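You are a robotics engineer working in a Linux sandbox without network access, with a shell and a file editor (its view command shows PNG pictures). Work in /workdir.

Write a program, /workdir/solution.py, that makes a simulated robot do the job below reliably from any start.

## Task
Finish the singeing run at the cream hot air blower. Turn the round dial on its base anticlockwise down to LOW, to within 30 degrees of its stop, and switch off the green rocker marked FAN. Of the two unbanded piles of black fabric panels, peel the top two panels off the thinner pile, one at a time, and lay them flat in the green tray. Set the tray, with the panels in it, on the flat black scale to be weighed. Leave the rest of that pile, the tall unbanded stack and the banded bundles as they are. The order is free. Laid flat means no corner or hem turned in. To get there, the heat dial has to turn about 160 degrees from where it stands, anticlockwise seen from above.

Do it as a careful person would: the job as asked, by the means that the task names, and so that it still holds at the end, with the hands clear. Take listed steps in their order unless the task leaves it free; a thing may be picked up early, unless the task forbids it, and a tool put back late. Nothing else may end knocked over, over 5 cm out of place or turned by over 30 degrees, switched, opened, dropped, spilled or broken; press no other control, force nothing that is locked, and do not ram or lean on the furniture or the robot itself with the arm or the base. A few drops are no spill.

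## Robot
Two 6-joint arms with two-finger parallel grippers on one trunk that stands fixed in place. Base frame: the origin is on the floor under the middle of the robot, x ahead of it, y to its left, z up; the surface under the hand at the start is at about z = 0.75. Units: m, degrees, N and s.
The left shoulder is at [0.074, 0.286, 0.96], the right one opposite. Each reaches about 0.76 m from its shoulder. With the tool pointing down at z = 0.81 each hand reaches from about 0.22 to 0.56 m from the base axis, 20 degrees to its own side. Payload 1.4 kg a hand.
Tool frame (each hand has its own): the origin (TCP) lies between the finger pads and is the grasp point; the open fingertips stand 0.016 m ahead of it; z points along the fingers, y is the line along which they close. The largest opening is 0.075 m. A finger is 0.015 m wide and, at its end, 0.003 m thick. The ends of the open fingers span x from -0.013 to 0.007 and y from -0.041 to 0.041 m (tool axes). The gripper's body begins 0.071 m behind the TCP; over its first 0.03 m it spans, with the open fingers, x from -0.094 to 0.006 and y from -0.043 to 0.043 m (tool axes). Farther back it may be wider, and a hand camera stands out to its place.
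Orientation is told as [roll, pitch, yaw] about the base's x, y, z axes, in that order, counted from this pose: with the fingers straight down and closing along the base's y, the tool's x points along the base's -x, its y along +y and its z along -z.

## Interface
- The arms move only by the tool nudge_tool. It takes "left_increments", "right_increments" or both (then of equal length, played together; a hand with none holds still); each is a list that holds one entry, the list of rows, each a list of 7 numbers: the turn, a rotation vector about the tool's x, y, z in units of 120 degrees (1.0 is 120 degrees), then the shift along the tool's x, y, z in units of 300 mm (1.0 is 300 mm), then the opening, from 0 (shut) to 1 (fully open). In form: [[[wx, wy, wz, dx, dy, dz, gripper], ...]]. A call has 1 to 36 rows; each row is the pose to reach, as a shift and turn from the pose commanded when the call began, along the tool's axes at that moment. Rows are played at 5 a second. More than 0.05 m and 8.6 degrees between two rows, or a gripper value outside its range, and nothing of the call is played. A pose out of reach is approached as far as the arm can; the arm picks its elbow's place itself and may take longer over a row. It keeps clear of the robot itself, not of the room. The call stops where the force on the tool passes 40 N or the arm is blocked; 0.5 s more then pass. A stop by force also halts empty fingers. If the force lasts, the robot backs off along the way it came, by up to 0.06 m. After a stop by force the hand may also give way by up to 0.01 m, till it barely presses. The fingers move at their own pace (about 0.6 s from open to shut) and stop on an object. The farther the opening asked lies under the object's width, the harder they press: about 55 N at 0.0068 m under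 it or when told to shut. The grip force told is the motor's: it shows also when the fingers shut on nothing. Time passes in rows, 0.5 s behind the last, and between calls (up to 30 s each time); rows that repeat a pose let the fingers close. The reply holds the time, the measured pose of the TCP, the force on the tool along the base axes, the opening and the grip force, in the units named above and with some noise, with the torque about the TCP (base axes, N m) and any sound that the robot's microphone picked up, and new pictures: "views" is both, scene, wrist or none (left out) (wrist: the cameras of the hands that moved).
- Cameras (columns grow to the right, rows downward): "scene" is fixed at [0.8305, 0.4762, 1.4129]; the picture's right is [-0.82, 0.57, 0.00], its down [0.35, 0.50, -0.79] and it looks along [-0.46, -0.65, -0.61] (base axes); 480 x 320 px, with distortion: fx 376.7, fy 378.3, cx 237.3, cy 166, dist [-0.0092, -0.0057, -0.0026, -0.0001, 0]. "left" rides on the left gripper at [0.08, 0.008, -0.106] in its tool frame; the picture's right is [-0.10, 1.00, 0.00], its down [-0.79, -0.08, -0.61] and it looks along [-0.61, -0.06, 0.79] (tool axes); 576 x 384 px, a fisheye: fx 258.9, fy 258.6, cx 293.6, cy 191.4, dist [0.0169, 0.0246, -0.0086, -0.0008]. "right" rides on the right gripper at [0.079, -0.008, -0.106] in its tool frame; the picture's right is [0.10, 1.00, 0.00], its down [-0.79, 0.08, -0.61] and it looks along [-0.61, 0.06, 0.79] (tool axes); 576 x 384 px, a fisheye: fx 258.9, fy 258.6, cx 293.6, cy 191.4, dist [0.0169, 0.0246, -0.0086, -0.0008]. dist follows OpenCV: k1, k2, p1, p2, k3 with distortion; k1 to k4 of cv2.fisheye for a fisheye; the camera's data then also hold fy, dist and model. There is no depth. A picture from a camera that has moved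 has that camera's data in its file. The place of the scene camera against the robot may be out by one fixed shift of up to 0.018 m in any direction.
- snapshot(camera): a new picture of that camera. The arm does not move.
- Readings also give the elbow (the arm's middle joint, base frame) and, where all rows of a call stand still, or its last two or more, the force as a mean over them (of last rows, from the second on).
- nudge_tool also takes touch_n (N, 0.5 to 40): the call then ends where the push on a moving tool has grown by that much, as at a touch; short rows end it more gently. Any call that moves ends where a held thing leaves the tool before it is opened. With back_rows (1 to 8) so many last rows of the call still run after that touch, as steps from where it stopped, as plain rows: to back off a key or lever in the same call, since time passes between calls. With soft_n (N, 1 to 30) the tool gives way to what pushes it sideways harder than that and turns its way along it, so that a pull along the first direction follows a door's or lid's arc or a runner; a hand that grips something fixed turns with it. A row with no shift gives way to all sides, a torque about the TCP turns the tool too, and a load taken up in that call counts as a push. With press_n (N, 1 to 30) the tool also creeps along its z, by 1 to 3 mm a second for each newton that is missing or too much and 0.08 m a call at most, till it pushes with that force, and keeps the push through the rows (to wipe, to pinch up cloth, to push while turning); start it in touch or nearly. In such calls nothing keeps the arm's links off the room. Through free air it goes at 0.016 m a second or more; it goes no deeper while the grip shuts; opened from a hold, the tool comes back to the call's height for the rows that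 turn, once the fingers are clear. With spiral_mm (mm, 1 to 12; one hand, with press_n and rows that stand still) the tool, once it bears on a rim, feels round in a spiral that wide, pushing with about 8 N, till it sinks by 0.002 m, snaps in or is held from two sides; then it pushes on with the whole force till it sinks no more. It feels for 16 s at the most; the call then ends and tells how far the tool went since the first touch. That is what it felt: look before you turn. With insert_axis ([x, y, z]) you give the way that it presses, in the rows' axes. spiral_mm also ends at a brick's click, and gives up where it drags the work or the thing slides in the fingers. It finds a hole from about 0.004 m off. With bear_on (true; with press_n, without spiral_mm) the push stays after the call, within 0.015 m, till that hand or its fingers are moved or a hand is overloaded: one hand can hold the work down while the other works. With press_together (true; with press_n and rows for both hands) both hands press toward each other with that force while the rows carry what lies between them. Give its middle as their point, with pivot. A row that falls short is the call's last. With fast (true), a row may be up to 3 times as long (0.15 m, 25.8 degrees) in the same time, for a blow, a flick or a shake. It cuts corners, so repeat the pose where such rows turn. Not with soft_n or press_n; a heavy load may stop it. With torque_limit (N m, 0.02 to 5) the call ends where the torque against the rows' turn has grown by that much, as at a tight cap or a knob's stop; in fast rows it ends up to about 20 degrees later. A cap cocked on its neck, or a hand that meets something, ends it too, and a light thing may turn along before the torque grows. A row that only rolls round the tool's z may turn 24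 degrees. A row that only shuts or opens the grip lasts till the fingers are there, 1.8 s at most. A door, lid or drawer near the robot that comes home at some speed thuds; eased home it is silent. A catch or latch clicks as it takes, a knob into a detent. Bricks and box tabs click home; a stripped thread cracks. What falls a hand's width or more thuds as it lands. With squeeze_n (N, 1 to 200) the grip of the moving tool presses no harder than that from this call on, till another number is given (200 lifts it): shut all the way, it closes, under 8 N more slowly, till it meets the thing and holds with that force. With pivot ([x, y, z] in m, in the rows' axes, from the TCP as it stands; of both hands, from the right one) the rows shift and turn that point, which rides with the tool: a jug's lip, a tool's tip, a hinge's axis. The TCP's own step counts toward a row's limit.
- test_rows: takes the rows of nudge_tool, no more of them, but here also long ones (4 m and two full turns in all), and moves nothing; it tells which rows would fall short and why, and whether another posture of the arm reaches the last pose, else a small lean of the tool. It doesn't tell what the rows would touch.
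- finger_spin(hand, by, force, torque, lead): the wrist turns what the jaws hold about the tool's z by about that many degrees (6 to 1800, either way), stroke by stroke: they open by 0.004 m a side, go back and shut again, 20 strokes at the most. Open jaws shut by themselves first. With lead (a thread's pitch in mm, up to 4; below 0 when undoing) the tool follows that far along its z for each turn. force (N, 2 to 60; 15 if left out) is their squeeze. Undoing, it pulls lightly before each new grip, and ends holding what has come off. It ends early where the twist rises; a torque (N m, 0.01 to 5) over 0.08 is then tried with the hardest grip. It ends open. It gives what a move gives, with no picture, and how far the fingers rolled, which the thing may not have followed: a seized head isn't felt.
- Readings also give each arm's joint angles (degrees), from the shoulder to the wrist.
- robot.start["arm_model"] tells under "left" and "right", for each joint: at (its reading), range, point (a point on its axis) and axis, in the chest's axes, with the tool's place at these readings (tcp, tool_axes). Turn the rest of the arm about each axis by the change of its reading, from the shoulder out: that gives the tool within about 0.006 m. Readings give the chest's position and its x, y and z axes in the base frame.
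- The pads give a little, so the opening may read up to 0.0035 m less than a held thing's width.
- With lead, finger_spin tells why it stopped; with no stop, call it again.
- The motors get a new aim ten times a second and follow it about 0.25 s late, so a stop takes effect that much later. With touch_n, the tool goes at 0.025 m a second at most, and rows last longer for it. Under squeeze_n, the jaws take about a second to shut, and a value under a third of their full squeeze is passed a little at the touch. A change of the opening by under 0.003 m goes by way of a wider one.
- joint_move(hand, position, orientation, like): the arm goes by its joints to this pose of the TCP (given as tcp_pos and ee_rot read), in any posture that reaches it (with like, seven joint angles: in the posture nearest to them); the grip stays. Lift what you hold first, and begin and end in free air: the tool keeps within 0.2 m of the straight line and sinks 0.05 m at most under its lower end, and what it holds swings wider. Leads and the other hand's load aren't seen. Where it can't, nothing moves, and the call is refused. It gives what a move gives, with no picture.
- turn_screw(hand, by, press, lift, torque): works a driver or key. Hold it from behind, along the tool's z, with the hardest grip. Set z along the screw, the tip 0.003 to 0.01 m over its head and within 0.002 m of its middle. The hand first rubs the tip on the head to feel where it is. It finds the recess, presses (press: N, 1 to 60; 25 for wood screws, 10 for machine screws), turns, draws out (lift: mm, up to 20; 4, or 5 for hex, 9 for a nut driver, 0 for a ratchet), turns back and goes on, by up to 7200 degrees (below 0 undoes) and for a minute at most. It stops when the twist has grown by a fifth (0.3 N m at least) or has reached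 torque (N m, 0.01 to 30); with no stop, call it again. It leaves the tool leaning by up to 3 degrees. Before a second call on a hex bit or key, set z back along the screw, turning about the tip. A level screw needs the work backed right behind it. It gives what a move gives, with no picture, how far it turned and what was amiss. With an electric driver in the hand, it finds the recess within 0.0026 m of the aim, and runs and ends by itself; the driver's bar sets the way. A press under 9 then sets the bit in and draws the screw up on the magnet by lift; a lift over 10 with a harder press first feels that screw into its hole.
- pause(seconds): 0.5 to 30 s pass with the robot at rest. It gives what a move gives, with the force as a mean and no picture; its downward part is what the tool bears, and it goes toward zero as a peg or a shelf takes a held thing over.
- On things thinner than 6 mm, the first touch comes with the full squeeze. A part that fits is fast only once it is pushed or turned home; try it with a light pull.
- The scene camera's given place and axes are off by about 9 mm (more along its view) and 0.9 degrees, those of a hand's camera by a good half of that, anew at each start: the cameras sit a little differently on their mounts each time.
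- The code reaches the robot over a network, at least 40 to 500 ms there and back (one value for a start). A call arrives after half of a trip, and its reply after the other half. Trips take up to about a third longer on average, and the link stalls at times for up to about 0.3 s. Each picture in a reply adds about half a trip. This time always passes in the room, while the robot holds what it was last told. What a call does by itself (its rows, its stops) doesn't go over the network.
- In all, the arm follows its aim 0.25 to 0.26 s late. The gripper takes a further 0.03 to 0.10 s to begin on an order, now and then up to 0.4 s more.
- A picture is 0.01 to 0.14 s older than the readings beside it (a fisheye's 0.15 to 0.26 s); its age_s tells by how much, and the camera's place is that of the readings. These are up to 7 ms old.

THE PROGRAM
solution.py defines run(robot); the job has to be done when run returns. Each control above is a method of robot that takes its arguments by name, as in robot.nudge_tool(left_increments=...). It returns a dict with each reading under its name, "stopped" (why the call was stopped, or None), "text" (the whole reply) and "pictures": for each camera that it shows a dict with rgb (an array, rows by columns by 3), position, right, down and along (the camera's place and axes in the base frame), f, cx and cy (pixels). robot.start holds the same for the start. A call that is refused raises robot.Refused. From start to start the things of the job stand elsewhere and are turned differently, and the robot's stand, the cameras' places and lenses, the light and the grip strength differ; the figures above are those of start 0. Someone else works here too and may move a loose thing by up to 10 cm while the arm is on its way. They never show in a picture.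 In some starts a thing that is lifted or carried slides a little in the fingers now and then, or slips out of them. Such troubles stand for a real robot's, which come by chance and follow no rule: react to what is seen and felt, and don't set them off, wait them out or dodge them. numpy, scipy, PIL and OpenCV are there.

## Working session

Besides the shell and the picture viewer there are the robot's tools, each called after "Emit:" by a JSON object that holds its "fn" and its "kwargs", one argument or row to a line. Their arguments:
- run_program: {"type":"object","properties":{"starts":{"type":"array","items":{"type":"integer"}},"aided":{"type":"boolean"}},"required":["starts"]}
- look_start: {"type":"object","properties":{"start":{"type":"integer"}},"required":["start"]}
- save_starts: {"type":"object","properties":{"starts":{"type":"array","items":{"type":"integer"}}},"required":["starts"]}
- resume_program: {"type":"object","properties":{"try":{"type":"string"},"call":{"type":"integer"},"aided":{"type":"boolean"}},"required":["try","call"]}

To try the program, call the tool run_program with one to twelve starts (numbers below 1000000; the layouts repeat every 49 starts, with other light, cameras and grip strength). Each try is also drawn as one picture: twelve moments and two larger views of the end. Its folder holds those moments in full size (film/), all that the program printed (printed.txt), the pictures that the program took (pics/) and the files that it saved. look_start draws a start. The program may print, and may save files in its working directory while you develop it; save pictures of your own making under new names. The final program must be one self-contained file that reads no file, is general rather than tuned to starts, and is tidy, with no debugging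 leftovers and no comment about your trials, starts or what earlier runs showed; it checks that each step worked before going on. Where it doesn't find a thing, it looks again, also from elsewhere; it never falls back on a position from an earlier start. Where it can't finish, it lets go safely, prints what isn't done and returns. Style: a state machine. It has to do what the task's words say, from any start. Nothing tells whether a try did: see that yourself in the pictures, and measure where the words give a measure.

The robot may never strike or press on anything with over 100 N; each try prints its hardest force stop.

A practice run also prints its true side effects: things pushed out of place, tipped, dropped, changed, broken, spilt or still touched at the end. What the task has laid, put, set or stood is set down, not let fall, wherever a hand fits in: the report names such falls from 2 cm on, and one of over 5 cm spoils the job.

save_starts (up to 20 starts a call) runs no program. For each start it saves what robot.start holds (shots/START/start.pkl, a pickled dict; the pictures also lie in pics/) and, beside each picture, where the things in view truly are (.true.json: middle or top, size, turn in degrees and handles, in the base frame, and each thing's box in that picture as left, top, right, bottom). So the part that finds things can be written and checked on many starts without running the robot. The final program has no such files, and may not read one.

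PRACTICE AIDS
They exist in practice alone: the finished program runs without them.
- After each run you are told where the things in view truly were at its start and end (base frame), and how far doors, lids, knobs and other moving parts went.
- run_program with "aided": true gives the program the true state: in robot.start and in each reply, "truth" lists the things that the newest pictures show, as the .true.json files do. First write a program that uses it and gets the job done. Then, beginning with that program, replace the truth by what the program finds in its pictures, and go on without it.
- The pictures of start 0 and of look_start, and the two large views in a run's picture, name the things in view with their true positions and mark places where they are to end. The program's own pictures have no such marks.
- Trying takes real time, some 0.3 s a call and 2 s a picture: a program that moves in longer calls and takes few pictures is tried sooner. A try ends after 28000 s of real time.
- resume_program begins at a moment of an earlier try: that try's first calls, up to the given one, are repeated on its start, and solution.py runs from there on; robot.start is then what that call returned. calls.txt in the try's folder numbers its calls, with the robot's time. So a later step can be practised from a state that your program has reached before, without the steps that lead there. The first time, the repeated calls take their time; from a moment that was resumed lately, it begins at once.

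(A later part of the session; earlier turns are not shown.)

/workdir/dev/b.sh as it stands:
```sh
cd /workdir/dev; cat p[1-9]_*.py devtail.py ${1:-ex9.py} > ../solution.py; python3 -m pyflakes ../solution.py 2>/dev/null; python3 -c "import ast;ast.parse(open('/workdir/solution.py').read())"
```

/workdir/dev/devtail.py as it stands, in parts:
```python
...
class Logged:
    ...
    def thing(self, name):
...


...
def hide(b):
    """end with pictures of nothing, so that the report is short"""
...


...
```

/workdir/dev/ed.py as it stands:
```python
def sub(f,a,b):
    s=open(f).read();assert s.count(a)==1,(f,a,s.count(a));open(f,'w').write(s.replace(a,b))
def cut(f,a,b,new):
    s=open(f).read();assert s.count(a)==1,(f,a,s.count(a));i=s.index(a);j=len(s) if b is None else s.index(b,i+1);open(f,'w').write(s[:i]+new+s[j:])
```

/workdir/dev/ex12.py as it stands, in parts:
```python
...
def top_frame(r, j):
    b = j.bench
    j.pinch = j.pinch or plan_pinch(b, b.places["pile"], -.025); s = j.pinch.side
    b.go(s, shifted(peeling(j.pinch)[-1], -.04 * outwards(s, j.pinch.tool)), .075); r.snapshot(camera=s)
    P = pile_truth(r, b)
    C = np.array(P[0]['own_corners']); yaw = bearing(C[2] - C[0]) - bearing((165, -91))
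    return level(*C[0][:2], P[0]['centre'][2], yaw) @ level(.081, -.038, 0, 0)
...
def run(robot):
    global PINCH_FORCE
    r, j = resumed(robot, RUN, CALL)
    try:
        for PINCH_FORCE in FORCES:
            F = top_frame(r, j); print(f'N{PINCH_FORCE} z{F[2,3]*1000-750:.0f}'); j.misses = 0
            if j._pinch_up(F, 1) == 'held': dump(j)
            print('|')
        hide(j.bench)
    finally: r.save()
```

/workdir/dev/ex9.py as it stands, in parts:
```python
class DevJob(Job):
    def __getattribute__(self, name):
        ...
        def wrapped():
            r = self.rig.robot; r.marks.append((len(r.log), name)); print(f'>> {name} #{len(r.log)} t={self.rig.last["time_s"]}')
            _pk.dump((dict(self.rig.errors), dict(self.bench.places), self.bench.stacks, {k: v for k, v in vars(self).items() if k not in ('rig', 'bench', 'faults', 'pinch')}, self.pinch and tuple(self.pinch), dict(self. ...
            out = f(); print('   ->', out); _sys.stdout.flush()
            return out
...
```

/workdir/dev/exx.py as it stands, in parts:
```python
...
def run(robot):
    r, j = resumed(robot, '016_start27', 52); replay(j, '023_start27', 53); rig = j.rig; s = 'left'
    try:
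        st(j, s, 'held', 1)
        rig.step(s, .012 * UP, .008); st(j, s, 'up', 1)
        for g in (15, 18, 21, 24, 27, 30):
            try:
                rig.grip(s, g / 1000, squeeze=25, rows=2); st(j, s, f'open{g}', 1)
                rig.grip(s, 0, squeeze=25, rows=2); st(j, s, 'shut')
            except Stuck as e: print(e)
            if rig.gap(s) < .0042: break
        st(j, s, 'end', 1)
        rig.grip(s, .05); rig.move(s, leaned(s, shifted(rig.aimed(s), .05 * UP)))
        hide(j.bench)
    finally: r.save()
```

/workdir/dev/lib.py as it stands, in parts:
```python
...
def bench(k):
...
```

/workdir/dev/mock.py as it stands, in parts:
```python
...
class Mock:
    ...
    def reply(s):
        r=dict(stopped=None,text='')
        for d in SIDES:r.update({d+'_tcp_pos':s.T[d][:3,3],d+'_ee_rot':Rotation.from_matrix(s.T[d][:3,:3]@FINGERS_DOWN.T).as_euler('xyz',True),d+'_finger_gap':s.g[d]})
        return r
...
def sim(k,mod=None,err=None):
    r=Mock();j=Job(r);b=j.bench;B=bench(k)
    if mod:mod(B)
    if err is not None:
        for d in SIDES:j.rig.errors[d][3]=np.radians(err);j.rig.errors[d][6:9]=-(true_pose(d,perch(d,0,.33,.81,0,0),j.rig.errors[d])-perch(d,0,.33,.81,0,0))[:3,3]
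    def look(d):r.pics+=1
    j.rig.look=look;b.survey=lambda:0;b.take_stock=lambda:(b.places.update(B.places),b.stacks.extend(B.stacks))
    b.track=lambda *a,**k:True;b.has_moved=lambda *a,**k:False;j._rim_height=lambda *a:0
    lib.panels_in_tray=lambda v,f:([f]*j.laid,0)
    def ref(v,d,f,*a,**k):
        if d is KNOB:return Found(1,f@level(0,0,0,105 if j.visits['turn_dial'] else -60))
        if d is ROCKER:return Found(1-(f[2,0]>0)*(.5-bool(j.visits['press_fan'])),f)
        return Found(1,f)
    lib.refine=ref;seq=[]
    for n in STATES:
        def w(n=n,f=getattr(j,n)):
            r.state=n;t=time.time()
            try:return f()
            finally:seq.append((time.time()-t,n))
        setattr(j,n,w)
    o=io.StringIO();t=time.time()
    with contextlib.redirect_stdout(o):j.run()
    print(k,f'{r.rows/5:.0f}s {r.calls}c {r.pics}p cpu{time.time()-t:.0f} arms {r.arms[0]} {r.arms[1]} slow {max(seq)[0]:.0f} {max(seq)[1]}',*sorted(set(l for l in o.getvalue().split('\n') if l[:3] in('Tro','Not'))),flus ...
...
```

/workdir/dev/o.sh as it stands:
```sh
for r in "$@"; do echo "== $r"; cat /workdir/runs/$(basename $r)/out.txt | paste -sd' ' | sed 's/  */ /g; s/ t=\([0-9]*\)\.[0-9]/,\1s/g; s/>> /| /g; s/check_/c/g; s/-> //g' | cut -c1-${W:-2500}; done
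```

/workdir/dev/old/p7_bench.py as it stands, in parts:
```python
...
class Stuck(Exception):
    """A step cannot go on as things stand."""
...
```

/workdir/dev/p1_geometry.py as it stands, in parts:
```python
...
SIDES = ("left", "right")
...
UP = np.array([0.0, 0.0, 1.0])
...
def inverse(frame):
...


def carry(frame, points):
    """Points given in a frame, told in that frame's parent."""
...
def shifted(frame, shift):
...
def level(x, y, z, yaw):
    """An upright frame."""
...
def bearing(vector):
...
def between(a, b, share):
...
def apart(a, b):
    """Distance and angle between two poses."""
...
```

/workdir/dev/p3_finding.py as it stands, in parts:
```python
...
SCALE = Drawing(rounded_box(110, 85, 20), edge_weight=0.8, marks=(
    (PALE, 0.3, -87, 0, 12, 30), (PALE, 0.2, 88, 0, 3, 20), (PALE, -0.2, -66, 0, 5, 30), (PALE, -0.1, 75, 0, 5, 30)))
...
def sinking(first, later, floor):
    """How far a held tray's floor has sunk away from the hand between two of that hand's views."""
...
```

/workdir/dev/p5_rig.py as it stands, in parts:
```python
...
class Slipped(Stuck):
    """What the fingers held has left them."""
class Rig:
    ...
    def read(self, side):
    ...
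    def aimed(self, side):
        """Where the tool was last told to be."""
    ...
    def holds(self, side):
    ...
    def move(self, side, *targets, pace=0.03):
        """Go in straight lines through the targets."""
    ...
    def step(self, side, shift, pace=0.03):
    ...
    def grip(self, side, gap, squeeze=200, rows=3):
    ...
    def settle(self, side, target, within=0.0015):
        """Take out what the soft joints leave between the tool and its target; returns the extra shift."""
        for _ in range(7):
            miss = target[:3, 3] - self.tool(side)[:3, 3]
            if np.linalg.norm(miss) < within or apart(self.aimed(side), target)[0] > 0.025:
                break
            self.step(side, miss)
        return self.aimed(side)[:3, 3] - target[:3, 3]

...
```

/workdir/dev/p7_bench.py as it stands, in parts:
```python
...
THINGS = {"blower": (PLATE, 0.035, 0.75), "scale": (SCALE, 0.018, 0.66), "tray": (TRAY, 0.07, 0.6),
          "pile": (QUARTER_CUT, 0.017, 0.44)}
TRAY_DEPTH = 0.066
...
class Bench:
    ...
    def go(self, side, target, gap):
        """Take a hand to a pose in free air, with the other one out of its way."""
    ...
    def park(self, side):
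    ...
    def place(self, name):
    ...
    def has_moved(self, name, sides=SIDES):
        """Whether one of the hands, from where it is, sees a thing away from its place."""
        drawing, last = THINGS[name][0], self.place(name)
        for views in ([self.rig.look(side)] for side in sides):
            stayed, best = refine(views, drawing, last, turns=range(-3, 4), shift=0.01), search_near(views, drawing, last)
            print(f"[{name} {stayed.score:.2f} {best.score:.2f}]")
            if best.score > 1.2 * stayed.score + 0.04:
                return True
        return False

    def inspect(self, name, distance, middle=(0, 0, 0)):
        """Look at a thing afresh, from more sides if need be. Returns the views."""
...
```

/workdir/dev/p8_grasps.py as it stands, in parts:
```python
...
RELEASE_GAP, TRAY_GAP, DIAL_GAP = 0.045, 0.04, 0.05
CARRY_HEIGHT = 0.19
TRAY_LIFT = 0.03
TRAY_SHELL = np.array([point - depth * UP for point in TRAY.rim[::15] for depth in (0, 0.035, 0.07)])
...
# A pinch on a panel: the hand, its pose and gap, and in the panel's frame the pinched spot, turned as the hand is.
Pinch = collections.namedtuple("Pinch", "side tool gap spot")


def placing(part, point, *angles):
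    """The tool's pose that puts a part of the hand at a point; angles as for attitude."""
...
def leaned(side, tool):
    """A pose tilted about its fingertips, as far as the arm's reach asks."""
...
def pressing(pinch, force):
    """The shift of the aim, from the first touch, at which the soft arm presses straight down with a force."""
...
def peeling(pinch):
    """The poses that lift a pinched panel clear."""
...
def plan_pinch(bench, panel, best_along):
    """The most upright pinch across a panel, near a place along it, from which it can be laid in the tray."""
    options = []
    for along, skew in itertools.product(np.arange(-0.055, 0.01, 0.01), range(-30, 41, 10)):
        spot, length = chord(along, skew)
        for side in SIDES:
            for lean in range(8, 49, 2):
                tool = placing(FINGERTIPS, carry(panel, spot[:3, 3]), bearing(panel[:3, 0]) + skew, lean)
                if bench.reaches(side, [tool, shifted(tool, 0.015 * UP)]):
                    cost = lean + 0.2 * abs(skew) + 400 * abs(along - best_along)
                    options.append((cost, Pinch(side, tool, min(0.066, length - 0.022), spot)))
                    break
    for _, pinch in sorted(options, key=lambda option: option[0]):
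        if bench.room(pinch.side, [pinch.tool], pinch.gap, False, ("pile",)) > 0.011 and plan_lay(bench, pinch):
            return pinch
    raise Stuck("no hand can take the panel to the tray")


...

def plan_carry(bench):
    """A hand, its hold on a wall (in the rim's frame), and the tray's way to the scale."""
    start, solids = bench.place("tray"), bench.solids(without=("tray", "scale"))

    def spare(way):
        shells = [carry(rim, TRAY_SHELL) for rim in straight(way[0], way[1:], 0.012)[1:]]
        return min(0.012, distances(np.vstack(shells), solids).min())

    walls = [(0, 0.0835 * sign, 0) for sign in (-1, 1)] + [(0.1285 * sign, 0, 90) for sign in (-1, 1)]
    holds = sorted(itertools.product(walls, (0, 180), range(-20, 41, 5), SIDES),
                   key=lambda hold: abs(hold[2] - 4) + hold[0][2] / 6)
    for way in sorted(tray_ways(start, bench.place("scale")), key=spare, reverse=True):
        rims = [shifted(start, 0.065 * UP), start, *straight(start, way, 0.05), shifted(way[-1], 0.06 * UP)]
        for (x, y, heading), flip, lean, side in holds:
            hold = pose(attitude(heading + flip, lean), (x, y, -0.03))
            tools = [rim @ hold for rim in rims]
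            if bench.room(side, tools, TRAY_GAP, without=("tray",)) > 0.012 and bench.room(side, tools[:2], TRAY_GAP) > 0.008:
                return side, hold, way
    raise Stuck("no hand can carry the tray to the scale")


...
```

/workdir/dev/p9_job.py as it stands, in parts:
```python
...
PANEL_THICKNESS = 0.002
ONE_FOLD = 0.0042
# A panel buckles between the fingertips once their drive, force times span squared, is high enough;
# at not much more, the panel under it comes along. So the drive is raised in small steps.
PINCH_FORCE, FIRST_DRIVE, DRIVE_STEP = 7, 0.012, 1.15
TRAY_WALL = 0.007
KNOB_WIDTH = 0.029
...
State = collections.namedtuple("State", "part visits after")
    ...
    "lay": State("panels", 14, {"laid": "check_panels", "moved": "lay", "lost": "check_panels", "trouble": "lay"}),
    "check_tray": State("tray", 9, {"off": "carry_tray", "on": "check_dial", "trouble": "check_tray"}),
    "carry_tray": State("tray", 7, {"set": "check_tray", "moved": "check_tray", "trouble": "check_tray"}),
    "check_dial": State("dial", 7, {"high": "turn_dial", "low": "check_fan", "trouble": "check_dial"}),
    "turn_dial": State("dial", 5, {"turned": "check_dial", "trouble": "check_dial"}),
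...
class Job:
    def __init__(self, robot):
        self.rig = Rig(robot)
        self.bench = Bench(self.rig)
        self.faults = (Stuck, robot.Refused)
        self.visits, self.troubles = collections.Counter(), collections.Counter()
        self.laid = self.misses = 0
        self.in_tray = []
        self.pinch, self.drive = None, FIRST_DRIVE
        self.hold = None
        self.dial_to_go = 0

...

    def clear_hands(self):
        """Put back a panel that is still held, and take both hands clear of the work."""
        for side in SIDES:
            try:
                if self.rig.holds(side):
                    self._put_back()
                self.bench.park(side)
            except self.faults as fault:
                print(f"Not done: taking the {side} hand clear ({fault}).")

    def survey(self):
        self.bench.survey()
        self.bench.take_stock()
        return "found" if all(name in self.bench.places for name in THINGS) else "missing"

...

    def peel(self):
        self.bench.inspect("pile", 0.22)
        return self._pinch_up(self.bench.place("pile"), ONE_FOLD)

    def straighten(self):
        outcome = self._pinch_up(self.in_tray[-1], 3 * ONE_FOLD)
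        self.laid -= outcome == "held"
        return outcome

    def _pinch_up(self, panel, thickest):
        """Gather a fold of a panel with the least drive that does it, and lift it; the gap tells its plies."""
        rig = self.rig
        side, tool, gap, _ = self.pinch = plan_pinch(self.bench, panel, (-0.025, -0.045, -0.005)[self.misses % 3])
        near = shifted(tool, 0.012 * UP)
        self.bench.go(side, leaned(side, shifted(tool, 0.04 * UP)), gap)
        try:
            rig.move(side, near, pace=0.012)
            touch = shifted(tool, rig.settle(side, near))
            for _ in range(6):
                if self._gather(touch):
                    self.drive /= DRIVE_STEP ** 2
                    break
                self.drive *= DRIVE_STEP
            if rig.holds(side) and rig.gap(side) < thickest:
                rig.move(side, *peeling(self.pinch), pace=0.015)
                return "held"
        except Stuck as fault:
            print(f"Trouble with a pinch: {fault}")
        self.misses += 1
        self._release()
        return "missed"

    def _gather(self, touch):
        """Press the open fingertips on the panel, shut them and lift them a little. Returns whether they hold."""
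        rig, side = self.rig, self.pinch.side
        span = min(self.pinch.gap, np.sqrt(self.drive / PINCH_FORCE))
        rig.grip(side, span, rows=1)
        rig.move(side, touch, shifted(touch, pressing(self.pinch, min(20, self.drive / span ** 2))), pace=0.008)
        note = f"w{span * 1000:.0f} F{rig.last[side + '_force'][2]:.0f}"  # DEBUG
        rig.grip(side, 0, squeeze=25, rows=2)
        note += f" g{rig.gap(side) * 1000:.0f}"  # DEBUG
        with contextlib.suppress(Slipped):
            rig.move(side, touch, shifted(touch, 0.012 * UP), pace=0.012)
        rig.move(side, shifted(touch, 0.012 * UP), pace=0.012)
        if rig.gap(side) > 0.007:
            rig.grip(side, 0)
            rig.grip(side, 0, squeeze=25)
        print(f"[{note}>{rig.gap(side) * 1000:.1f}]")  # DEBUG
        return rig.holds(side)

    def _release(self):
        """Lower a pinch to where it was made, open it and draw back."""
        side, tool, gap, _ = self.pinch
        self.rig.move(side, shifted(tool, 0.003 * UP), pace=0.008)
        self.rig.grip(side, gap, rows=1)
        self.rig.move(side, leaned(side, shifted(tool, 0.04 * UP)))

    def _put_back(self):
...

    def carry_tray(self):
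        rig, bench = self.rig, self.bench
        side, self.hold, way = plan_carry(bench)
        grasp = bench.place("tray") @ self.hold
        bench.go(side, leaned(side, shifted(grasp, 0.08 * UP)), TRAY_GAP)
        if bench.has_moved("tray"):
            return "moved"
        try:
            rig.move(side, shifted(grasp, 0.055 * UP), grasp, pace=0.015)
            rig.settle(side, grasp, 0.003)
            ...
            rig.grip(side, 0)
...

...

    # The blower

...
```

```bash
cd /workdir/dev; cat > /tmp/e.py <<'EOF'
import sys; sys.path.insert(0,'/workdir/dev')
from ed import *
sub('p5_rig.py','''        for _ in range(7):
            miss = target[:3, 3] - self.tool(side)[:3, 3]
''','''        gain, miss = 1, np.zeros(3)
        for _ in range(7):
            before, miss = miss, target[:3, 3] - self.tool(side)[:3, 3]
''')
sub('p5_rig.py','''            self.step(side, miss)
''','''            gain = 0.5 if miss @ before < 0 else gain
            self.step(side, gain * miss)
''')
cut('p9_job.py','''    def _pinch_up(self''','''    def _release(self''','''    def _pinch_up(self, panel, thickest):
        """Gather a fold of a panel with the least drive that does it, and lift it; the gap tells its plies."""
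        rig = self.rig
        side, tool, gap, _ = self.pinch = plan_pinch(self.bench, panel, (-0.025, -0.045, -0.005)[self.misses % 3])
        near = shifted(tool, HOVER * UP)
        self.bench.go(side, leaned(side, shifted(tool, 0.045 * UP)), gap)
        try:
            rig.move(side, near, pace=0.012)
            touch = shifted(tool, rig.settle(side, near, 0.002) * [1, 1, 0])
            for _ in range(6):
                if self._gather(touch):
                    self.drive /= DRIVE_STEP ** 2
                    self._single_out()
                    break
                self.drive *= DRIVE_STEP
            if rig.holds(side) and rig.gap(side) < thickest:
                rig.move(side, *peeling(self.pinch), pace=0.015)
                return "held"
        except Stuck as fault:
            print(f"Trouble with a pinch: {fault}")
        self.misses += 1
        self._release()
        return "missed"

    def _gather(self, touch):
        """Press the open fingertips on the panel, shut them and lift them a little. Returns whether they hold."""
        rig, side = self.rig, self.pinch.side
        span = min(self.pinch.gap, np.sqrt(self.drive / PINCH_FORCE))
        rig.grip(side, span, rows=1)
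        rig.move(side, touch, shifted(touch, pressing(self.pinch, min(20, self.drive / span ** 2))), pace=0.008)
        note = f"w{span * 1000:.0f} F{rig.last[side + '_force'][2]:.0f}"  # DEBUG
        rig.grip(side, 0, squeeze=25, rows=2)
        note += f" g{rig.gap(side) * 1000:.0f}"  # DEBUG
        try:
            rig.move(side, touch, shifted(touch, HOVER * UP), pace=0.012)
        except Slipped:
            rig.move(side, shifted(touch, HOVER * UP), pace=0.012)
        print(f"[{note}>{rig.gap(side) * 1000:.1f}]")  # DEBUG
        return rig.holds(side)

    def _single_out(self):
        """Ease the grip on a thick fold, more each time, till a panel caught inside it drops back."""
        rig, side = self.rig, self.pinch.side
        for eased in (0.009, 0.0125, 0.016, 0.019):
            if ONE_FOLD < rig.gap(side) < eased - 0.002:
                self.show("thick")  # DEBUG
                rig.grip(side, max(eased, rig.gap(side) + 0.0032), squeeze=25, rows=2)
                self.show("eased")  # DEBUG
                rig.grip(side, 0, squeeze=25, rows=2)
                self.show("shut")  # DEBUG
                if rig.gap(side) > 2 * ONE_FOLD:
                    rig.grip(side, 0)
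                    rig.grip(side, 0, squeeze=25)
                    self.show("hard")  # DEBUG

    def show(self, tag):  # DEBUG
        P = sorted([t for t in self.rig.robot.thing('black quarter panel') if np.linalg.norm((t['centre'] - self.pinch.tool[:3, 3])[:2]) < .08], key=lambda t: -t['top_z'])[:2]  # DEBUG
        print(f"{tag} {self.rig.gap(self.pinch.side) * 1000:.1f}", "/".join(str(round(t['top_z'] * 1000 - 750)) for t in P))  # DEBUG

''')
sub('p9_job.py','''ONE_FOLD = 0.0042
''','''ONE_FOLD = 0.0042
''')
sub('p8_grasps.py','''CARRY_HEIGHT = 0.19
''','''HOVER, CARRY_HEIGHT = 0.022, 0.19
''')
sub('p8_grasps.py','''[tool, shifted(tool, 0.015 * UP)]):
                    cost''','''[tool, shifted(tool, HOVER * UP)]):
                    cost''')
EOF
python3 /tmp/e.py
python3 - <<'EOF'
s=open('/workdir/dev/ex12.py').read()
s=s.replace("for PINCH_FORCE in FORCES:\n","for PINCH_FORCE, drive in FORCES:\n            j.drive = drive or j.drive\n").replace("    C = np.array(P[0]","    b.places['pile'][:2, 3] = P[0]['centre'][:2]\n    C = np.array(P[0]").replace("z{F[2,3]*1000-750:.0f}'","z{F[2,3]*1000-750:.0f} @{F[0,3]*1000:.0f},{F[1,3]*1000:.0f}'").replace("        hide(j.bench)","        print(f'z{top_frame(r, j)[2,3]*1000-750:.0f}'); hide(j.bench)")
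open('/workdir/dev/ex12.py','w').write(s)
EOF
(cat ex12.py; echo "RUN,CALL='016_start27',52; FORCES=[(8,.028),(8,.028),(10,.028),(10,.033),(12,.033),(8,.024)]") > exx.py; bash b.sh exx.py
```

```text
(no output)
```

Emit:
{"fn": "resume_program", "kwargs": {
  "try": "016_start27",
  "call": 52,
  "aided": true
}}

```text
start 27: the program ran to its end; ended at 297 s after 129 calls; force stops 0; side effects: pile was pushed out of place; pile was pushed out of place; pile was pushed out of place; pile was pushed out of place; picture: runs/025_start27/film.png
truly, at the start (base frame, m): heat dial middle [0.618, -0.24, 0.797], turned to 60.0 degrees (shut -110.0, open 110.0); black quarter panel middle [0.649, 0.052, 0.767], its own corners [[0.569, 0.105, 0.767], [0.557, 0.022, 0.767], [0.728, 0.001, 0.767], [0.709, 0.066, 0.767]], 100% lying open; done tray top [0.386, -0.148, 0.754], turned -88.0 degrees; black quarter panel middle [0.652, 0.051, 0.765], its own corners [[0.568, 0.096, 0.765], [0.564, 0.012, 0.765], [0.737, 0.008, 0.765], [0.711, 0.071, 0.765]], 100% lying open; green tray middle [0.386, -0.148, 0.785], turned -88.0 degrees; kitchen scale pan top [0.438, 0.2, 0.768], turned -90.0 degrees; fan switch middle [0.712, -0.216, 0.788], turned to 12.0 degrees (shut -12.0, open 12.0); kitchen scale tare button middle [0.334, 0.145, 0.769], slid to -0.0 (shut 0.0, open 0.002); kitchen scale middle [0.42, 0.2, 0.759], turned -90.0 degrees
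truly, at the end (base frame, m): heat dial middle [0.618, -0.24, 0.797], turned to 60.0 degrees (shut -110.0, open 110.0); black quarter panel middle [0.377, -0.152, 0.755], its own corners [[0.426, -0.071, 0.755], [0.342, -0.064, 0.755], [0.329, -0.233, 0.755], [0.394, -0.212, 0.755]], 100% lying open; done tray top [0.386, -0.148, 0.754], turned -88.0 degrees; green tray middle [0.386, -0.148, 0.785], turned -88.0 degrees; kitchen scale pan top [0.438, 0.2, 0.768], turned -90.0 degrees; fan switch middle [0.712, -0.216, 0.788], turned to 12.0 degrees (shut -12.0, open 12.0)
truly, parts that move: heat dial turns from -110 (shut) to 110 (open) degrees: 60 at the start, 60 to 60 on the way, 60 at the end; fan switch turns from -12 (shut) to 12 (open) degrees: 12 at the start, 12 to 12 on the way, 12 at the end; kitchen scale tare button slides from 0 (shut) to 2 (open) mm: -0 at the start, -0 to -0 on the way, -0 at the end
```

```bash
cd /workdir/dev; bash o.sh /workdir/runs/025*
```

```text
== /workdir/runs/025_start27
N8 z17 @647,61 [w57 F9 g13>12.6] thick 12.6 59/16 eased 14.7 60/15 shut 13.0 57/15 hard 12.9 55/15 thick 12.9 55/15 eased 19.0 53/15 shut 13.0 54/15 hard 12.6 54/15 | N8 z15 @651,60 [w59 F8 g3>2.8] | N10 z14 @650,58 [w53 F9 g3>3.0] | N10 z12 @650,58 [w57 F7 g3>3.1] | N12 z10 @653,58 [w52 F10 g13>12.6] thick 12.6 41/8 eased 16.2 44/8 shut 12.6 45/8 hard 12.0 46/8 thick 12.0 46/8 eased 19.1 44/8 shut 12.3 46/8 hard 11.9 47/8 | N8 z8 @655,58 [w55 F6 g13>12.6] thick 12.6 40/6 eased 15.8 38/6 shut 12.8 40/6 hard 12.2 41/6 thick 12.2 41/6 eased 17.2 41/6 shut 12.8 39/6 hard 3.2 57/6 | z6
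```

```bash
cd /workdir/dev; cat > /tmp/e.py <<'EOF'
import sys; sys.path.insert(0,'/workdir/dev')
from ed import *
cut('p9_job.py','''                if rig.gap(side) > 2 * ONE_FOLD:''','''
    def show''','')
EOF
python3 /tmp/e.py
(cat ex12.py; echo "RUN,CALL='019_start30',113; FORCES=[(12,.039),(12,.039),(14,.045),(10,.03),(16,.04),(8,.024)]") > exx.py; bash b.sh exx.py
```

```text
(no output)
```

Emit:
{"fn": "resume_program", "kwargs": {
  "try": "019_start30",
  "call": 113,
  "aided": true
}}

```text
start 30: the program ran to its end; ended at 378 s after 96 calls; force stops 0; side effects: pile was pushed out of place; pile was pushed out of place; pile was pushed out of place; pile was pushed out of place; pile was pushed out of place; picture: runs/026_start30/film.png
truly, at the start (base frame, m): heat dial middle [0.607, 0.267, 0.797], turned to 60.0 degrees (shut -110.0, open 110.0); black quarter panel middle [0.422, 0.495, 0.767], its own corners [[0.328, 0.477, 0.767], [0.378, 0.409, 0.767], [0.515, 0.516, 0.767], [0.455, 0.548, 0.767]], 100% lying open; done tray top [0.378, 0.194, 0.754], turned -24.0 degrees; black quarter panel middle [0.425, 0.498, 0.765], its own corners [[0.333, 0.47, 0.765], [0.39, 0.407, 0.765], [0.515, 0.527, 0.765], [0.452, 0.553, 0.765]], 100% lying open; green tray middle [0.378, 0.194, 0.785], turned -24.0 degrees; kitchen scale pan top [0.168, 0.451, 0.768], turned -45.0 degrees; fan switch middle [0.657, 0.351, 0.788], turned to 12.0 degrees (shut -12.0, open 12.0); kitchen scale middle [0.156, 0.438, 0.759], turned -45.0 degrees; black quarter panel middle [0.424, 0.495, 0.758], its own corners [[0.331, 0.471, 0.758], [0.385, 0.407, 0.758], [0.515, 0.52, 0.758], [0.454, 0.55, 0.758]], 100% lying open; black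 quarter panel middle [0.425, 0.495, 0.751], its own corners [[0.331, 0.473, 0.751], [0.384, 0.407, 0.751], [0.517, 0.518, 0.751], [0.456, 0.548, 0.751]], 100% lying open; black quarter panel middle [0.425, 0.5, 0.753], its own corners [[0.332, 0.474, 0.753], [0.387, 0.411, 0.753], [0.515, 0.527, 0.753], [0.453, 0.555, 0.753]], 100% lying open; banded black bundle middle [0.32, 0.599, 0.788], turned -45.0 degrees; black collar panel middle [0.55, 0.433, 0.814], its own corners [[0.451, 0.414, 0.813], [0.51, 0.341, 0.813], [0.628, 0.431, 0.814], [0.569, 0.505, 0.814]], 100% lying open; black collar panel middle [0.551, 0.435, 0.812], its own corners [[0.454, 0.409, 0.812], [0.518, 0.34, 0.812], [0.629, 0.438, 0.812], [0.564, 0.508, 0.812]], 100% lying open; black collar panel middle [0.55, 0.434, 0.81], its own corners [[0.453, 0.408, 0.81], [0.516, 0.339, 0.81], [0.628, 0.436, 0.81], [0.564, 0.506, 0.81]], 100% lying open; black collar panel middle [0.55, 0.435, 0.808], its own corners [[0.452, 0.415, 0.808], [0.51, 0.342, 0.808], [0.628, 0.432, 0.808], [0.569, 0.506, 0.808]], 100% lying open
truly, at the end (base frame, m): heat dial middle [0.607, 0.267, 0.797], turned to 60.0 degrees (shut -110.0, open 110.0); done tray top [0.378, 0.194, 0.754], turned -24.0 degrees; green tray middle [0.378, 0.194, 0.785], turned -24.0 degrees; kitchen scale pan top [0.168, 0.451, 0.768], turned -45.0 degrees; fan switch middle [0.657, 0.351, 0.788], turned to 12.0 degrees (shut -12.0, open 12.0)
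truly, parts that move: heat dial turns from -110 (shut) to 110 (open) degrees: 60 at the start, 60 to 60 on the way, 60 at the end; fan switch turns from -12 (shut) to 12 (open) degrees: 12 at the start, 12 to 12 on the way, 12 at the end
```

```bash
cd /workdir/dev; bash o.sh /workdir/runs/026*
```

```text
== /workdir/runs/026_start30
N12 z15 @417,503 [w57 F9 g3>3.2] | N12 z14 @417,499 [w57 F8 g3>3.0] | N14 z12 @416,500 [w57 F10 g13>12.6] thick 12.6 42/10 eased 19.2 42/10 shut 12.7 45/10 thick 12.7 45/10 eased 18.7 45/10 shut 12.6 46/10 | N10 z10 @418,500 [w55 F8 g3>3.3] | N16 z8 @416,500 [w50 F13 g3>3.0] | N8 z6 @418,501 [w55 F7 g3>3.0] | z5
```

```bash
cd /workdir/dev; (cat ex12.py; echo "RUN,CALL='019_start30',113; FORCES=[(20,.066)]*5") > exx.py; bash b.sh exx.py
```

```text
(no output)
```

Emit:
{"fn": "resume_program", "kwargs": {
  "try": "019_start30",
  "call": 113,
  "aided": true
}}

```text
start 30: the program ran to its end; ended at 360 s after 86 calls; force stops 0; side effects: pile was pushed out of place; pile was pushed out of place; pile was pushed out of place; pile was pushed out of place; picture: runs/027_start30/film.png
truly, at the start (base frame, m): heat dial middle [0.607, 0.267, 0.797], turned to 60.0 degrees (shut -110.0, open 110.0); black quarter panel middle [0.422, 0.495, 0.767], its own corners [[0.328, 0.477, 0.767], [0.378, 0.409, 0.767], [0.515, 0.516, 0.767], [0.455, 0.548, 0.767]], 100% lying open; done tray top [0.378, 0.194, 0.754], turned -24.0 degrees; black quarter panel middle [0.425, 0.498, 0.765], its own corners [[0.333, 0.47, 0.765], [0.39, 0.407, 0.765], [0.515, 0.527, 0.765], [0.452, 0.553, 0.765]], 100% lying open; green tray middle [0.378, 0.194, 0.785], turned -24.0 degrees; kitchen scale pan top [0.168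, 0.451, 0.768], turned -45.0 degrees; fan switch middle [0.657, 0.351, 0.788], turned to 12.0 degrees (shut -12.0, open 12.0); kitchen scale middle [0.156, 0.438, 0.759], turned -45.0 degrees; black quarter panel middle [0.424, 0.495, 0.758], its own corners [[0.331, 0.471, 0.758], [0.385, 0.407, 0.758], [0.515, 0.52, 0.758], [0.454, 0.55, 0.758]], 100% lying open; black quarter panel middle [0.425, 0.495, 0.751], its own corners [[0.331, 0.473, 0.751], [0.384, 0.407, 0.751], [0.517, 0.518, 0.751], [0.456, 0.548, 0.751]], 100% lying open; black quarter panel middle [0.425, 0.5, 0.753], its own corners [[0.332, 0.474, 0.753], [0.387, 0.411, 0.753], [0.515, 0.527, 0.753], [0.453, 0.555, 0.753]], 100% lying open; banded black bundle middle [0.32, 0.599, 0.788], turned -45.0 degrees; black collar panel middle [0.55, 0.433, 0.814], its own corners [[0.451, 0.414, 0.813], [0.51, 0.341, 0.813], [0.628, 0.431, 0.814], [0.569, 0.505, 0.814]], 100% lying open; black collar panel middle [0.551, 0.435, 0.812], its own corners [[0.454, 0.409, 0.812], [0.518, 0.34, 0.812], [0.629, 0.438, 0.812], [0.564, 0.508, 0.812]], 100% lying open; black collar panel middle [0.55, 0.434, 0.81], its own corners [[0.453, 0.408, 0.81], [0.516, 0.339, 0.81], [0.628, 0.436, 0.81], [0.564, 0.506, 0.81]], 100% lying open; black collar panel middle [0.55, 0.435, 0.808], its own corners [[0.452, 0.415, 0.808], [0.51, 0.342, 0.808], [0.628, 0.432, 0.808], [0.569, 0.506, 0.808]], 100% lying open
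truly, at the end (base frame, m): heat dial middle [0.607, 0.267, 0.797], turned to 60.0 degrees (shut -110.0, open 110.0); done tray top [0.378, 0.194, 0.754], turned -24.0 degrees; green tray middle [0.378, 0.194, 0.785], turned -24.0 degrees; kitchen scale pan top [0.168, 0.451, 0.768], turned -45.0 degrees; fan switch middle [0.657, 0.351, 0.788], turned to 12.0 degrees (shut -12.0, open 12.0)
truly, parts that move: heat dial turns from -110 (shut) to 110 (open) degrees: 60 at the start, 60 to 60 on the way, 60 at the end; fan switch turns from -12 (shut) to 12 (open) degrees: 12 at the start, 12 to 12 on the way, 12 at the end
```

```bash
cd /workdir/dev; bash o.sh /workdir/runs/027*
```

```text
== /workdir/runs/027_start30
N20 z15 @417,503 [w57 F14 g3>3.2] | N20 z14 @419,499 [w57 F14 g3>3.2] | N20 z12 @416,499 [w57 F15 g6>5.2] thick 5.2 55/46 eased 7.6 51/14 shut 3.3 49/14 | N20 z10 @409,499 [w57 F15 g13>11.3] thick 11.3 42/35 eased 14.4 44/11 shut 3.3 47/10 | N20 z8 @413,495 [w57 F16 g14>13.5] thick 13.5 41/33 eased 19.6 44/9 shut 13.2 45/9 thick 13.2 45/9 eased 18.9 48/9 shut 13.3 48/9 | z6
```

```bash
cd /workdir/dev; cat > /tmp/e.py <<'EOF'
import sys; sys.path.insert(0,'/workdir/dev')
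from ed import *
cut('p9_job.py','''# A panel buckles''','''TRAY_WALL =''','''PINCH_FORCES = (8, 11, 14, 18)
''')
sub('p9_job.py','''        self.pinch, self.drive = None, FIRST_DRIVE
        self.hold = None
''','''        self.pinch = self.haul = None
''')
cut('p9_job.py','''    def clear_hands''','''    def survey''','''    def clear_hands(self):
        """Put down what is still held, and take both hands clear of the work."""
        for side in SIDES:
            try:
                if self.haul and self.haul.side == side:
                    self.set_tray_down()
                elif self.pinch and self.pinch.side == side and self.rig.holds(side):
                    self._put_back()
                self.bench.park(side)
            except self.faults as fault:
                print(f"Not done: taking the {side} hand clear ({fault}).")

''')
cut('p9_job.py','''    def peel(self)''','''    def _single_out''','''    def peel(self):
        self.bench.inspect("pile", 0.22)
        return self._pinch_up(shifted(self.bench.place("pile"), -self.laid * PANEL_THICKNESS * UP))

    def straighten(self):
        outcome = self._pinch_up(self.in_tray[-1])
        self.laid -= outcome == "held"
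        return outcome

    def _pinch_up(self, panel):
        """Gather a fold of a panel, pressing no harder than it takes, and lift that panel alone."""
        rig = self.rig
        side, tool, gap, _ = self.pinch = plan_pinch(self.bench, panel, (-0.025, -0.045, -0.005)[self.misses % 3])
        near = shifted(tool, HOVER * UP)
        self.bench.go(side, leaned(side, shifted(tool, 2 * HOVER * UP)), gap)
        try:
            rig.move(side, near, pace=0.012)
            touch = shifted(tool, rig.settle(side, near, 0.002) * [1, 1, 0])
            if any(self._gather(touch, force) for force in PINCH_FORCES) and self._single_out():
                rig.move(side, *peeling(self.pinch), pace=0.015)
                return "held"
        except Stuck as fault:
            print(f"Trouble with a pinch: {fault}")
        self.misses += 1
        self._release()
        return "missed"

    def _gather(self, touch, force):
        """Press the open fingertips on the panel, shut them and lift them a little. Returns whether they hold."""
        rig, side = self.rig, self.pinch.side
        rig.grip(side, self.pinch.gap, rows=1)
        rig.move(side, touch, shifted(touch, pressing(self.pinch, force)), pace=0.008)
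        note = f"w{self.pinch.gap * 1000:.0f} F{rig.last[side + '_force'][2]:.0f}"  # DEBUG
        rig.grip(side, 0, squeeze=25, rows=2)
        try:
            rig.move(side, touch, shifted(touch, HOVER * UP), pace=0.012)
        except Slipped:
            rig.move(side, shifted(touch, HOVER * UP), pace=0.012)
        print(f"[{note} g{rig.gap(side) * 1000:.1f}]")  # DEBUG
        return rig.holds(side)

''')
cut('p9_job.py','''    def _single_out''','''    def _release''','''    def _single_out(self):
        """Ease the grip on a thick fold, more each time, so that a panel caught inside it drops back.

        Returns whether one panel is left, either as a flat fold or as a springy loop.
        """
        rig, side = self.rig, self.pinch.side
        for eased in (0.009, 0.0125, 0.016, 0.019):
            if ONE_FOLD < rig.gap(side) < eased - 0.002:
                rig.grip(side, eased, squeeze=25, rows=2)
                rig.grip(side, 0, squeeze=25, rows=2)
                print(f"[eased {rig.gap(side) * 1000:.1f}]")  # DEBUG
        return rig.holds(side) and (rig.gap(side) < ONE_FOLD or ONE_LOOP[0] < rig.gap(side) < ONE_LOOP[1])

''')
sub('p9_job.py','ONE_FOLD = 0.0042\n','ONE_FOLD, ONE_LOOP = 0.0042, (0.009, 0.017)\n')
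sub('p9_job.py','''        self.rig.move(side, leaned(side, shifted(tool, 0.04 * UP)))''','''        self.rig.move(side, leaned(side, shifted(tool, 2 * HOVER * UP)))''')
cut('p9_job.py','''    def carry_tray''','''    # The blower''','''    def take_tray(self):
        rig, bench = self.rig, self.bench
        side, hold, way = plan_haul(bench)
        grasp = way[0] @ hold
        bench.go(side, leaned(side, shifted(grasp, 0.08 * UP)), TRAY_GAP)
        if bench.has_moved("tray"):
            return "moved"
        self.haul = Haul(side, hold, way)
        rig.move(side, shifted(grasp, 0.055 * UP), grasp, pace=0.015)
        rig.settle(side, grasp, 0.003)
        if apart(rig.tool(side), grasp)[0] > 0.012:
            raise Stuck("something is in the fingers' way")
        rig.grip(side, 0)
        if not rig.holds(side) or rig.gap(side) > TRAY_WALL:
            raise Stuck("the fingers did not find the tray's wall")
        self.haul = Haul(side, inverse(way[0]) @ rig.tool(side), way)
        return "held"

    def carry_tray(self):
        """Take the tray along its way in short legs, making up after each for any sliding in the fingers."""
        rig, (side, first_hold, way) = self.rig, self.haul
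        first_view, extra = rig.look(side), 0.012 * UP
        for stops in zip(way, way[1:-1]):
            legs = int(apart(*stops)[0] / 0.05) + 1
            for leg in range(legs):
                rim = between(*stops, (leg + 1) / legs)
                rig.move(side, shifted(rim @ self.haul.hold, extra), pace=0.012)
                if not rig.holds(side):
                    raise Slipped("the tray slipped out of the fingers")
                sunk = sinking(first_view, rig.look(side), shifted(way[0], -TRAY_DEPTH * UP))
                print(f"[{sunk * 1000:.0f}]")  # DEBUG
                self.haul = Haul(side, shifted(first_hold, sunk * UP), way)
                extra = rig.settle(side, rim @ self.haul.hold, 0.005)
        rig.move(side, shifted(way[-1] @ self.haul.hold, extra * [0.5, 0.5, 0]), pace=0.006)
        return "there"

    def set_tray_down(self):
        """Lower the tray onto the scale or the table, whichever is under it, and lift the hand off it."""
        if self.haul is None:
            return "down"
        rig, scale, (side, hold, _) = self.rig, self.bench.place("scale"), self.haul
        rim = rig.tool(side) @ inverse(hold)
        on_scale = np.all(np.abs(carry(inverse(scale), rim[:3, 3])[:2]) < SCALE.outline.max(axis=0)[:2])
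        height = scale[2, 3] + THINGS["tray"][1] - (0 if on_scale else THINGS["scale"][1])
        self.bench.places["tray"] = level(*rim[:2, 3], height, bearing(rim[:3, 0]))
        if rig.holds(side):
            with contextlib.suppress(Stuck):
                rig.step(side, (height - 0.003 - (rig.aimed(side) @ inverse(hold))[2, 3]) * UP, pace=0.006)
        rig.grip(side, TRAY_GAP, rows=2)
        tool = self.bench.place("tray") @ hold
        rig.move(side, shifted(tool, 0.06 * UP), leaned(side, shifted(tool, 0.09 * UP)), pace=0.015)
        self.haul = None
        return "down"

''')
sub('p9_job.py','''    "check_tray": State("tray", 9, {"off": "carry_tray", "on": "check_dial", "trouble": "check_tray"}),
    "carry_tray": State("tray", 7, {"set": "check_tray", "moved": "check_tray", "trouble": "check_tray"}),
''','''    "check_tray": State("tray", 9, {"off": "take_tray", "on": "check_dial", "trouble": "check_tray"}),
    "take_tray": State("tray", 7, {"held": "carry_tray", "moved": "check_tray", "trouble": "set_tray_down"}),
    "carry_tray": State("tray", 7, {"there": "set_tray_down", "trouble": "set_tray_down"}),
    "set_tray_down": State("tray", 9, {"down": "check_tray", "trouble": "set_tray_down"}),
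''')
sub('p8_grasps.py','''def plan_carry(bench):
    """A hand, its hold on a wall (in the rim's frame), and the tray's way to the scale."""''','''def plan_haul(bench):
    """The clearest way to the scale along which a hand can carry the tray by one wall."""''')
sub('p8_grasps.py','return side, hold, way\n','return Haul(side, hold, [start, *way])\n')
sub('p8_grasps.py','''"side tool gap spot")
''','''"side tool gap spot")
# A haul of the tray: the hand, its pose in the rim's frame, and the frames of the rim along the way.
Haul = collections.namedtuple("Haul", "side hold way")
''')
sub('p8_grasps.py','min(0.066, length - 0.022)','min(0.06, length - 0.022)')
sub('p7_bench.py','''{best.score:.2f}]")''','''{best.score:.2f}]")  # DEBUG''')
sub('mock.py','j._rim_height=lambda *a:0','lib.sinking=lambda *a:0')
sub('ex9.py',"'faults', 'pinch')","'faults', 'pinch', 'haul')")
EOF
python3 /tmp/e.py; bash b.sh; python3 mock.py 'range(0,49,2)' > m0.txt 2>&1 & cd /workdir/dev; sleep 3; python3 mock.py 'range(1,49,2)' > m1.txt 2>&1; wait; cat m0.txt m1.txt | cut -c1-140
```

```text
Traceback (most recent call last):
  File "/workdir/dev/mock.py", line 49, in <module>
    for k in eval(sys.argv[1]):sim(k,err=float(sys.argv[2]) if len(sys.argv)>2 else None)
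                               ~~~^^^^^^^^^^^^^^^^^^^^^^^^^^^^^^^^^^^^^^^^^^^^^^^^^^^^^^^
  File "/workdir/dev/mock.py", line 46, in sim
    with contextlib.redirect_stdout(o):j.run()
                                       ~~~~~^^
  File "/workdir/dev/p9_job.py", line 68, in run
    outcome = getattr(self, name)()
  File "/workdir/dev/mock.py", line 42, in w
    try:return f()
               ~^^
  File "/workdir/dev/p9_job.py", line 105, in peel
    return self._pinch_up(shifted(self.bench.place("pile"), -self.laid * PANEL_THICKNESS * UP))
           ~~~~~~~~~~~~~~^^^^^^^^^^^^^^^^^^^^^^^^^^^^^^^^^^^^^^^^^^^^^^^^^^^^^^^^^^^^^^^^^^^^^^
  File "/workdir/dev/p9_job.py", line 121, in _pinch_up
    if any(self._gather(touch, force) for force in PINCH_FORCES) and self._single_out():
       ~~~^^^^^^^^^^^^^^^^^^^^^^^^^^^^^^^^^^^^^^^^^^^^^^^^^^^^^^
  File "/workdir/dev/p9_job.py", line 121, in <genexpr>
    if any(self._gather(touch, force) for force in PINCH_FORCES) and self._single_out():
           ~~~~~~~~~~~~^^^^^^^^^^^^^^
  File "/workdir/dev/p9_job.py", line 135, in _gather
    note = f"w{self.pinch.gap * 1000:.0f} F{rig.last[side + '_force'][2]:.0f}"  # DEBUG
                                            ~~~~~~~~^^^^^^^^^^^^^^^^^
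KeyError: 'left_force'
Traceback (most recent call last):
  File "/workdir/dev/mock.py", line 49, in <module>
    for k in eval(sys.argv[1]):sim(k,err=float(sys.argv[2]) if len(sys.argv)>2 else None)
                               ~~~^^^^^^^^^^^^^^^^^^^^^^^^^^^^^^^^^^^^^^^^^^^^^^^^^^^^^^^
  File "/workdir/dev/mock.py", line 46, in sim
    with contextlib.redirect_stdout(o):j.run()
                                       ~~~~~^^
  File "/workdir/dev/p9_job.py", line 68, in run
    outcome = getattr(self, name)()
  File "/workdir/dev/mock.py", line 42, in w
    try:return f()
               ~^^
  File "/workdir/dev/p9_job.py", line 105, in peel
    return self._pinch_up(shifted(self.bench.place("pile"), -self.laid * PANEL_THICKNESS * UP))
           ~~~~~~~~~~~~~~^^^^^^^^^^^^^^^^^^^^^^^^^^^^^^^^^^^^^^^^^^^^^^^^^^^^^^^^^^^^^^^^^^^^^^
  File "/workdir/dev/p9_job.py", line 121, in _pinch_up
    if any(self._gather(touch, force) for force in PINCH_FORCES) and self._single_out():
       ~~~^^^^^^^^^^^^^^^^^^^^^^^^^^^^^^^^^^^^^^^^^^^^^^^^^^^^^^
  File "/workdir/dev/p9_job.py", line 121, in <genexpr>
    if any(self._gather(touch, force) for force in PINCH_FORCES) and self._single_out():
           ~~~~~~~~~~~~^^^^^^^^^^^^^^
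  File "/workdir/dev/p9_job.py", line 135, in _gather
    note = f"w{self.pinch.gap * 1000:.0f} F{rig.last[side + '_force'][2]:.0f}"  # DEBUG
                                            ~~~~~~~~^^^^^^^^^^^^^^^^^
KeyError: 'left_force'
```

```bash
cd /workdir/dev; sed -i "s/d+'_finger_gap':s.g\[d\]})/d+'_finger_gap':s.g[d],d+'_force':[0,0,0]})/" mock.py; python3 mock.py 'range(0,49,2)' > m0.txt 2>&1 & cd /workdir/dev; sleep 1; python3 mock.py 'range(1,49,2)' > m1.txt 2>&1; wait; cat m0.txt m1.txt | grep -cE '^[0-9]+ [0-9]+s'; cat m0.txt m1.txt | grep -E 'Tro|Not|LIMIT|Error' | cut -c1-200; cat m0.txt m1.txt | sort -k7 -n | head -4
```

```text
49
0 217s 91c 24p cpu3 arms 0.094 lay slow 1 press_fan
37 196s 91c 24p cpu2 arms 0.094 take_tray slow 1 press_fan
35 198s 91c 24p cpu2 arms 0.095 take_tray slow 1 press_fan
18 196s 91c 24p cpu2 arms 0.096 take_tray slow 1 press_fan
```

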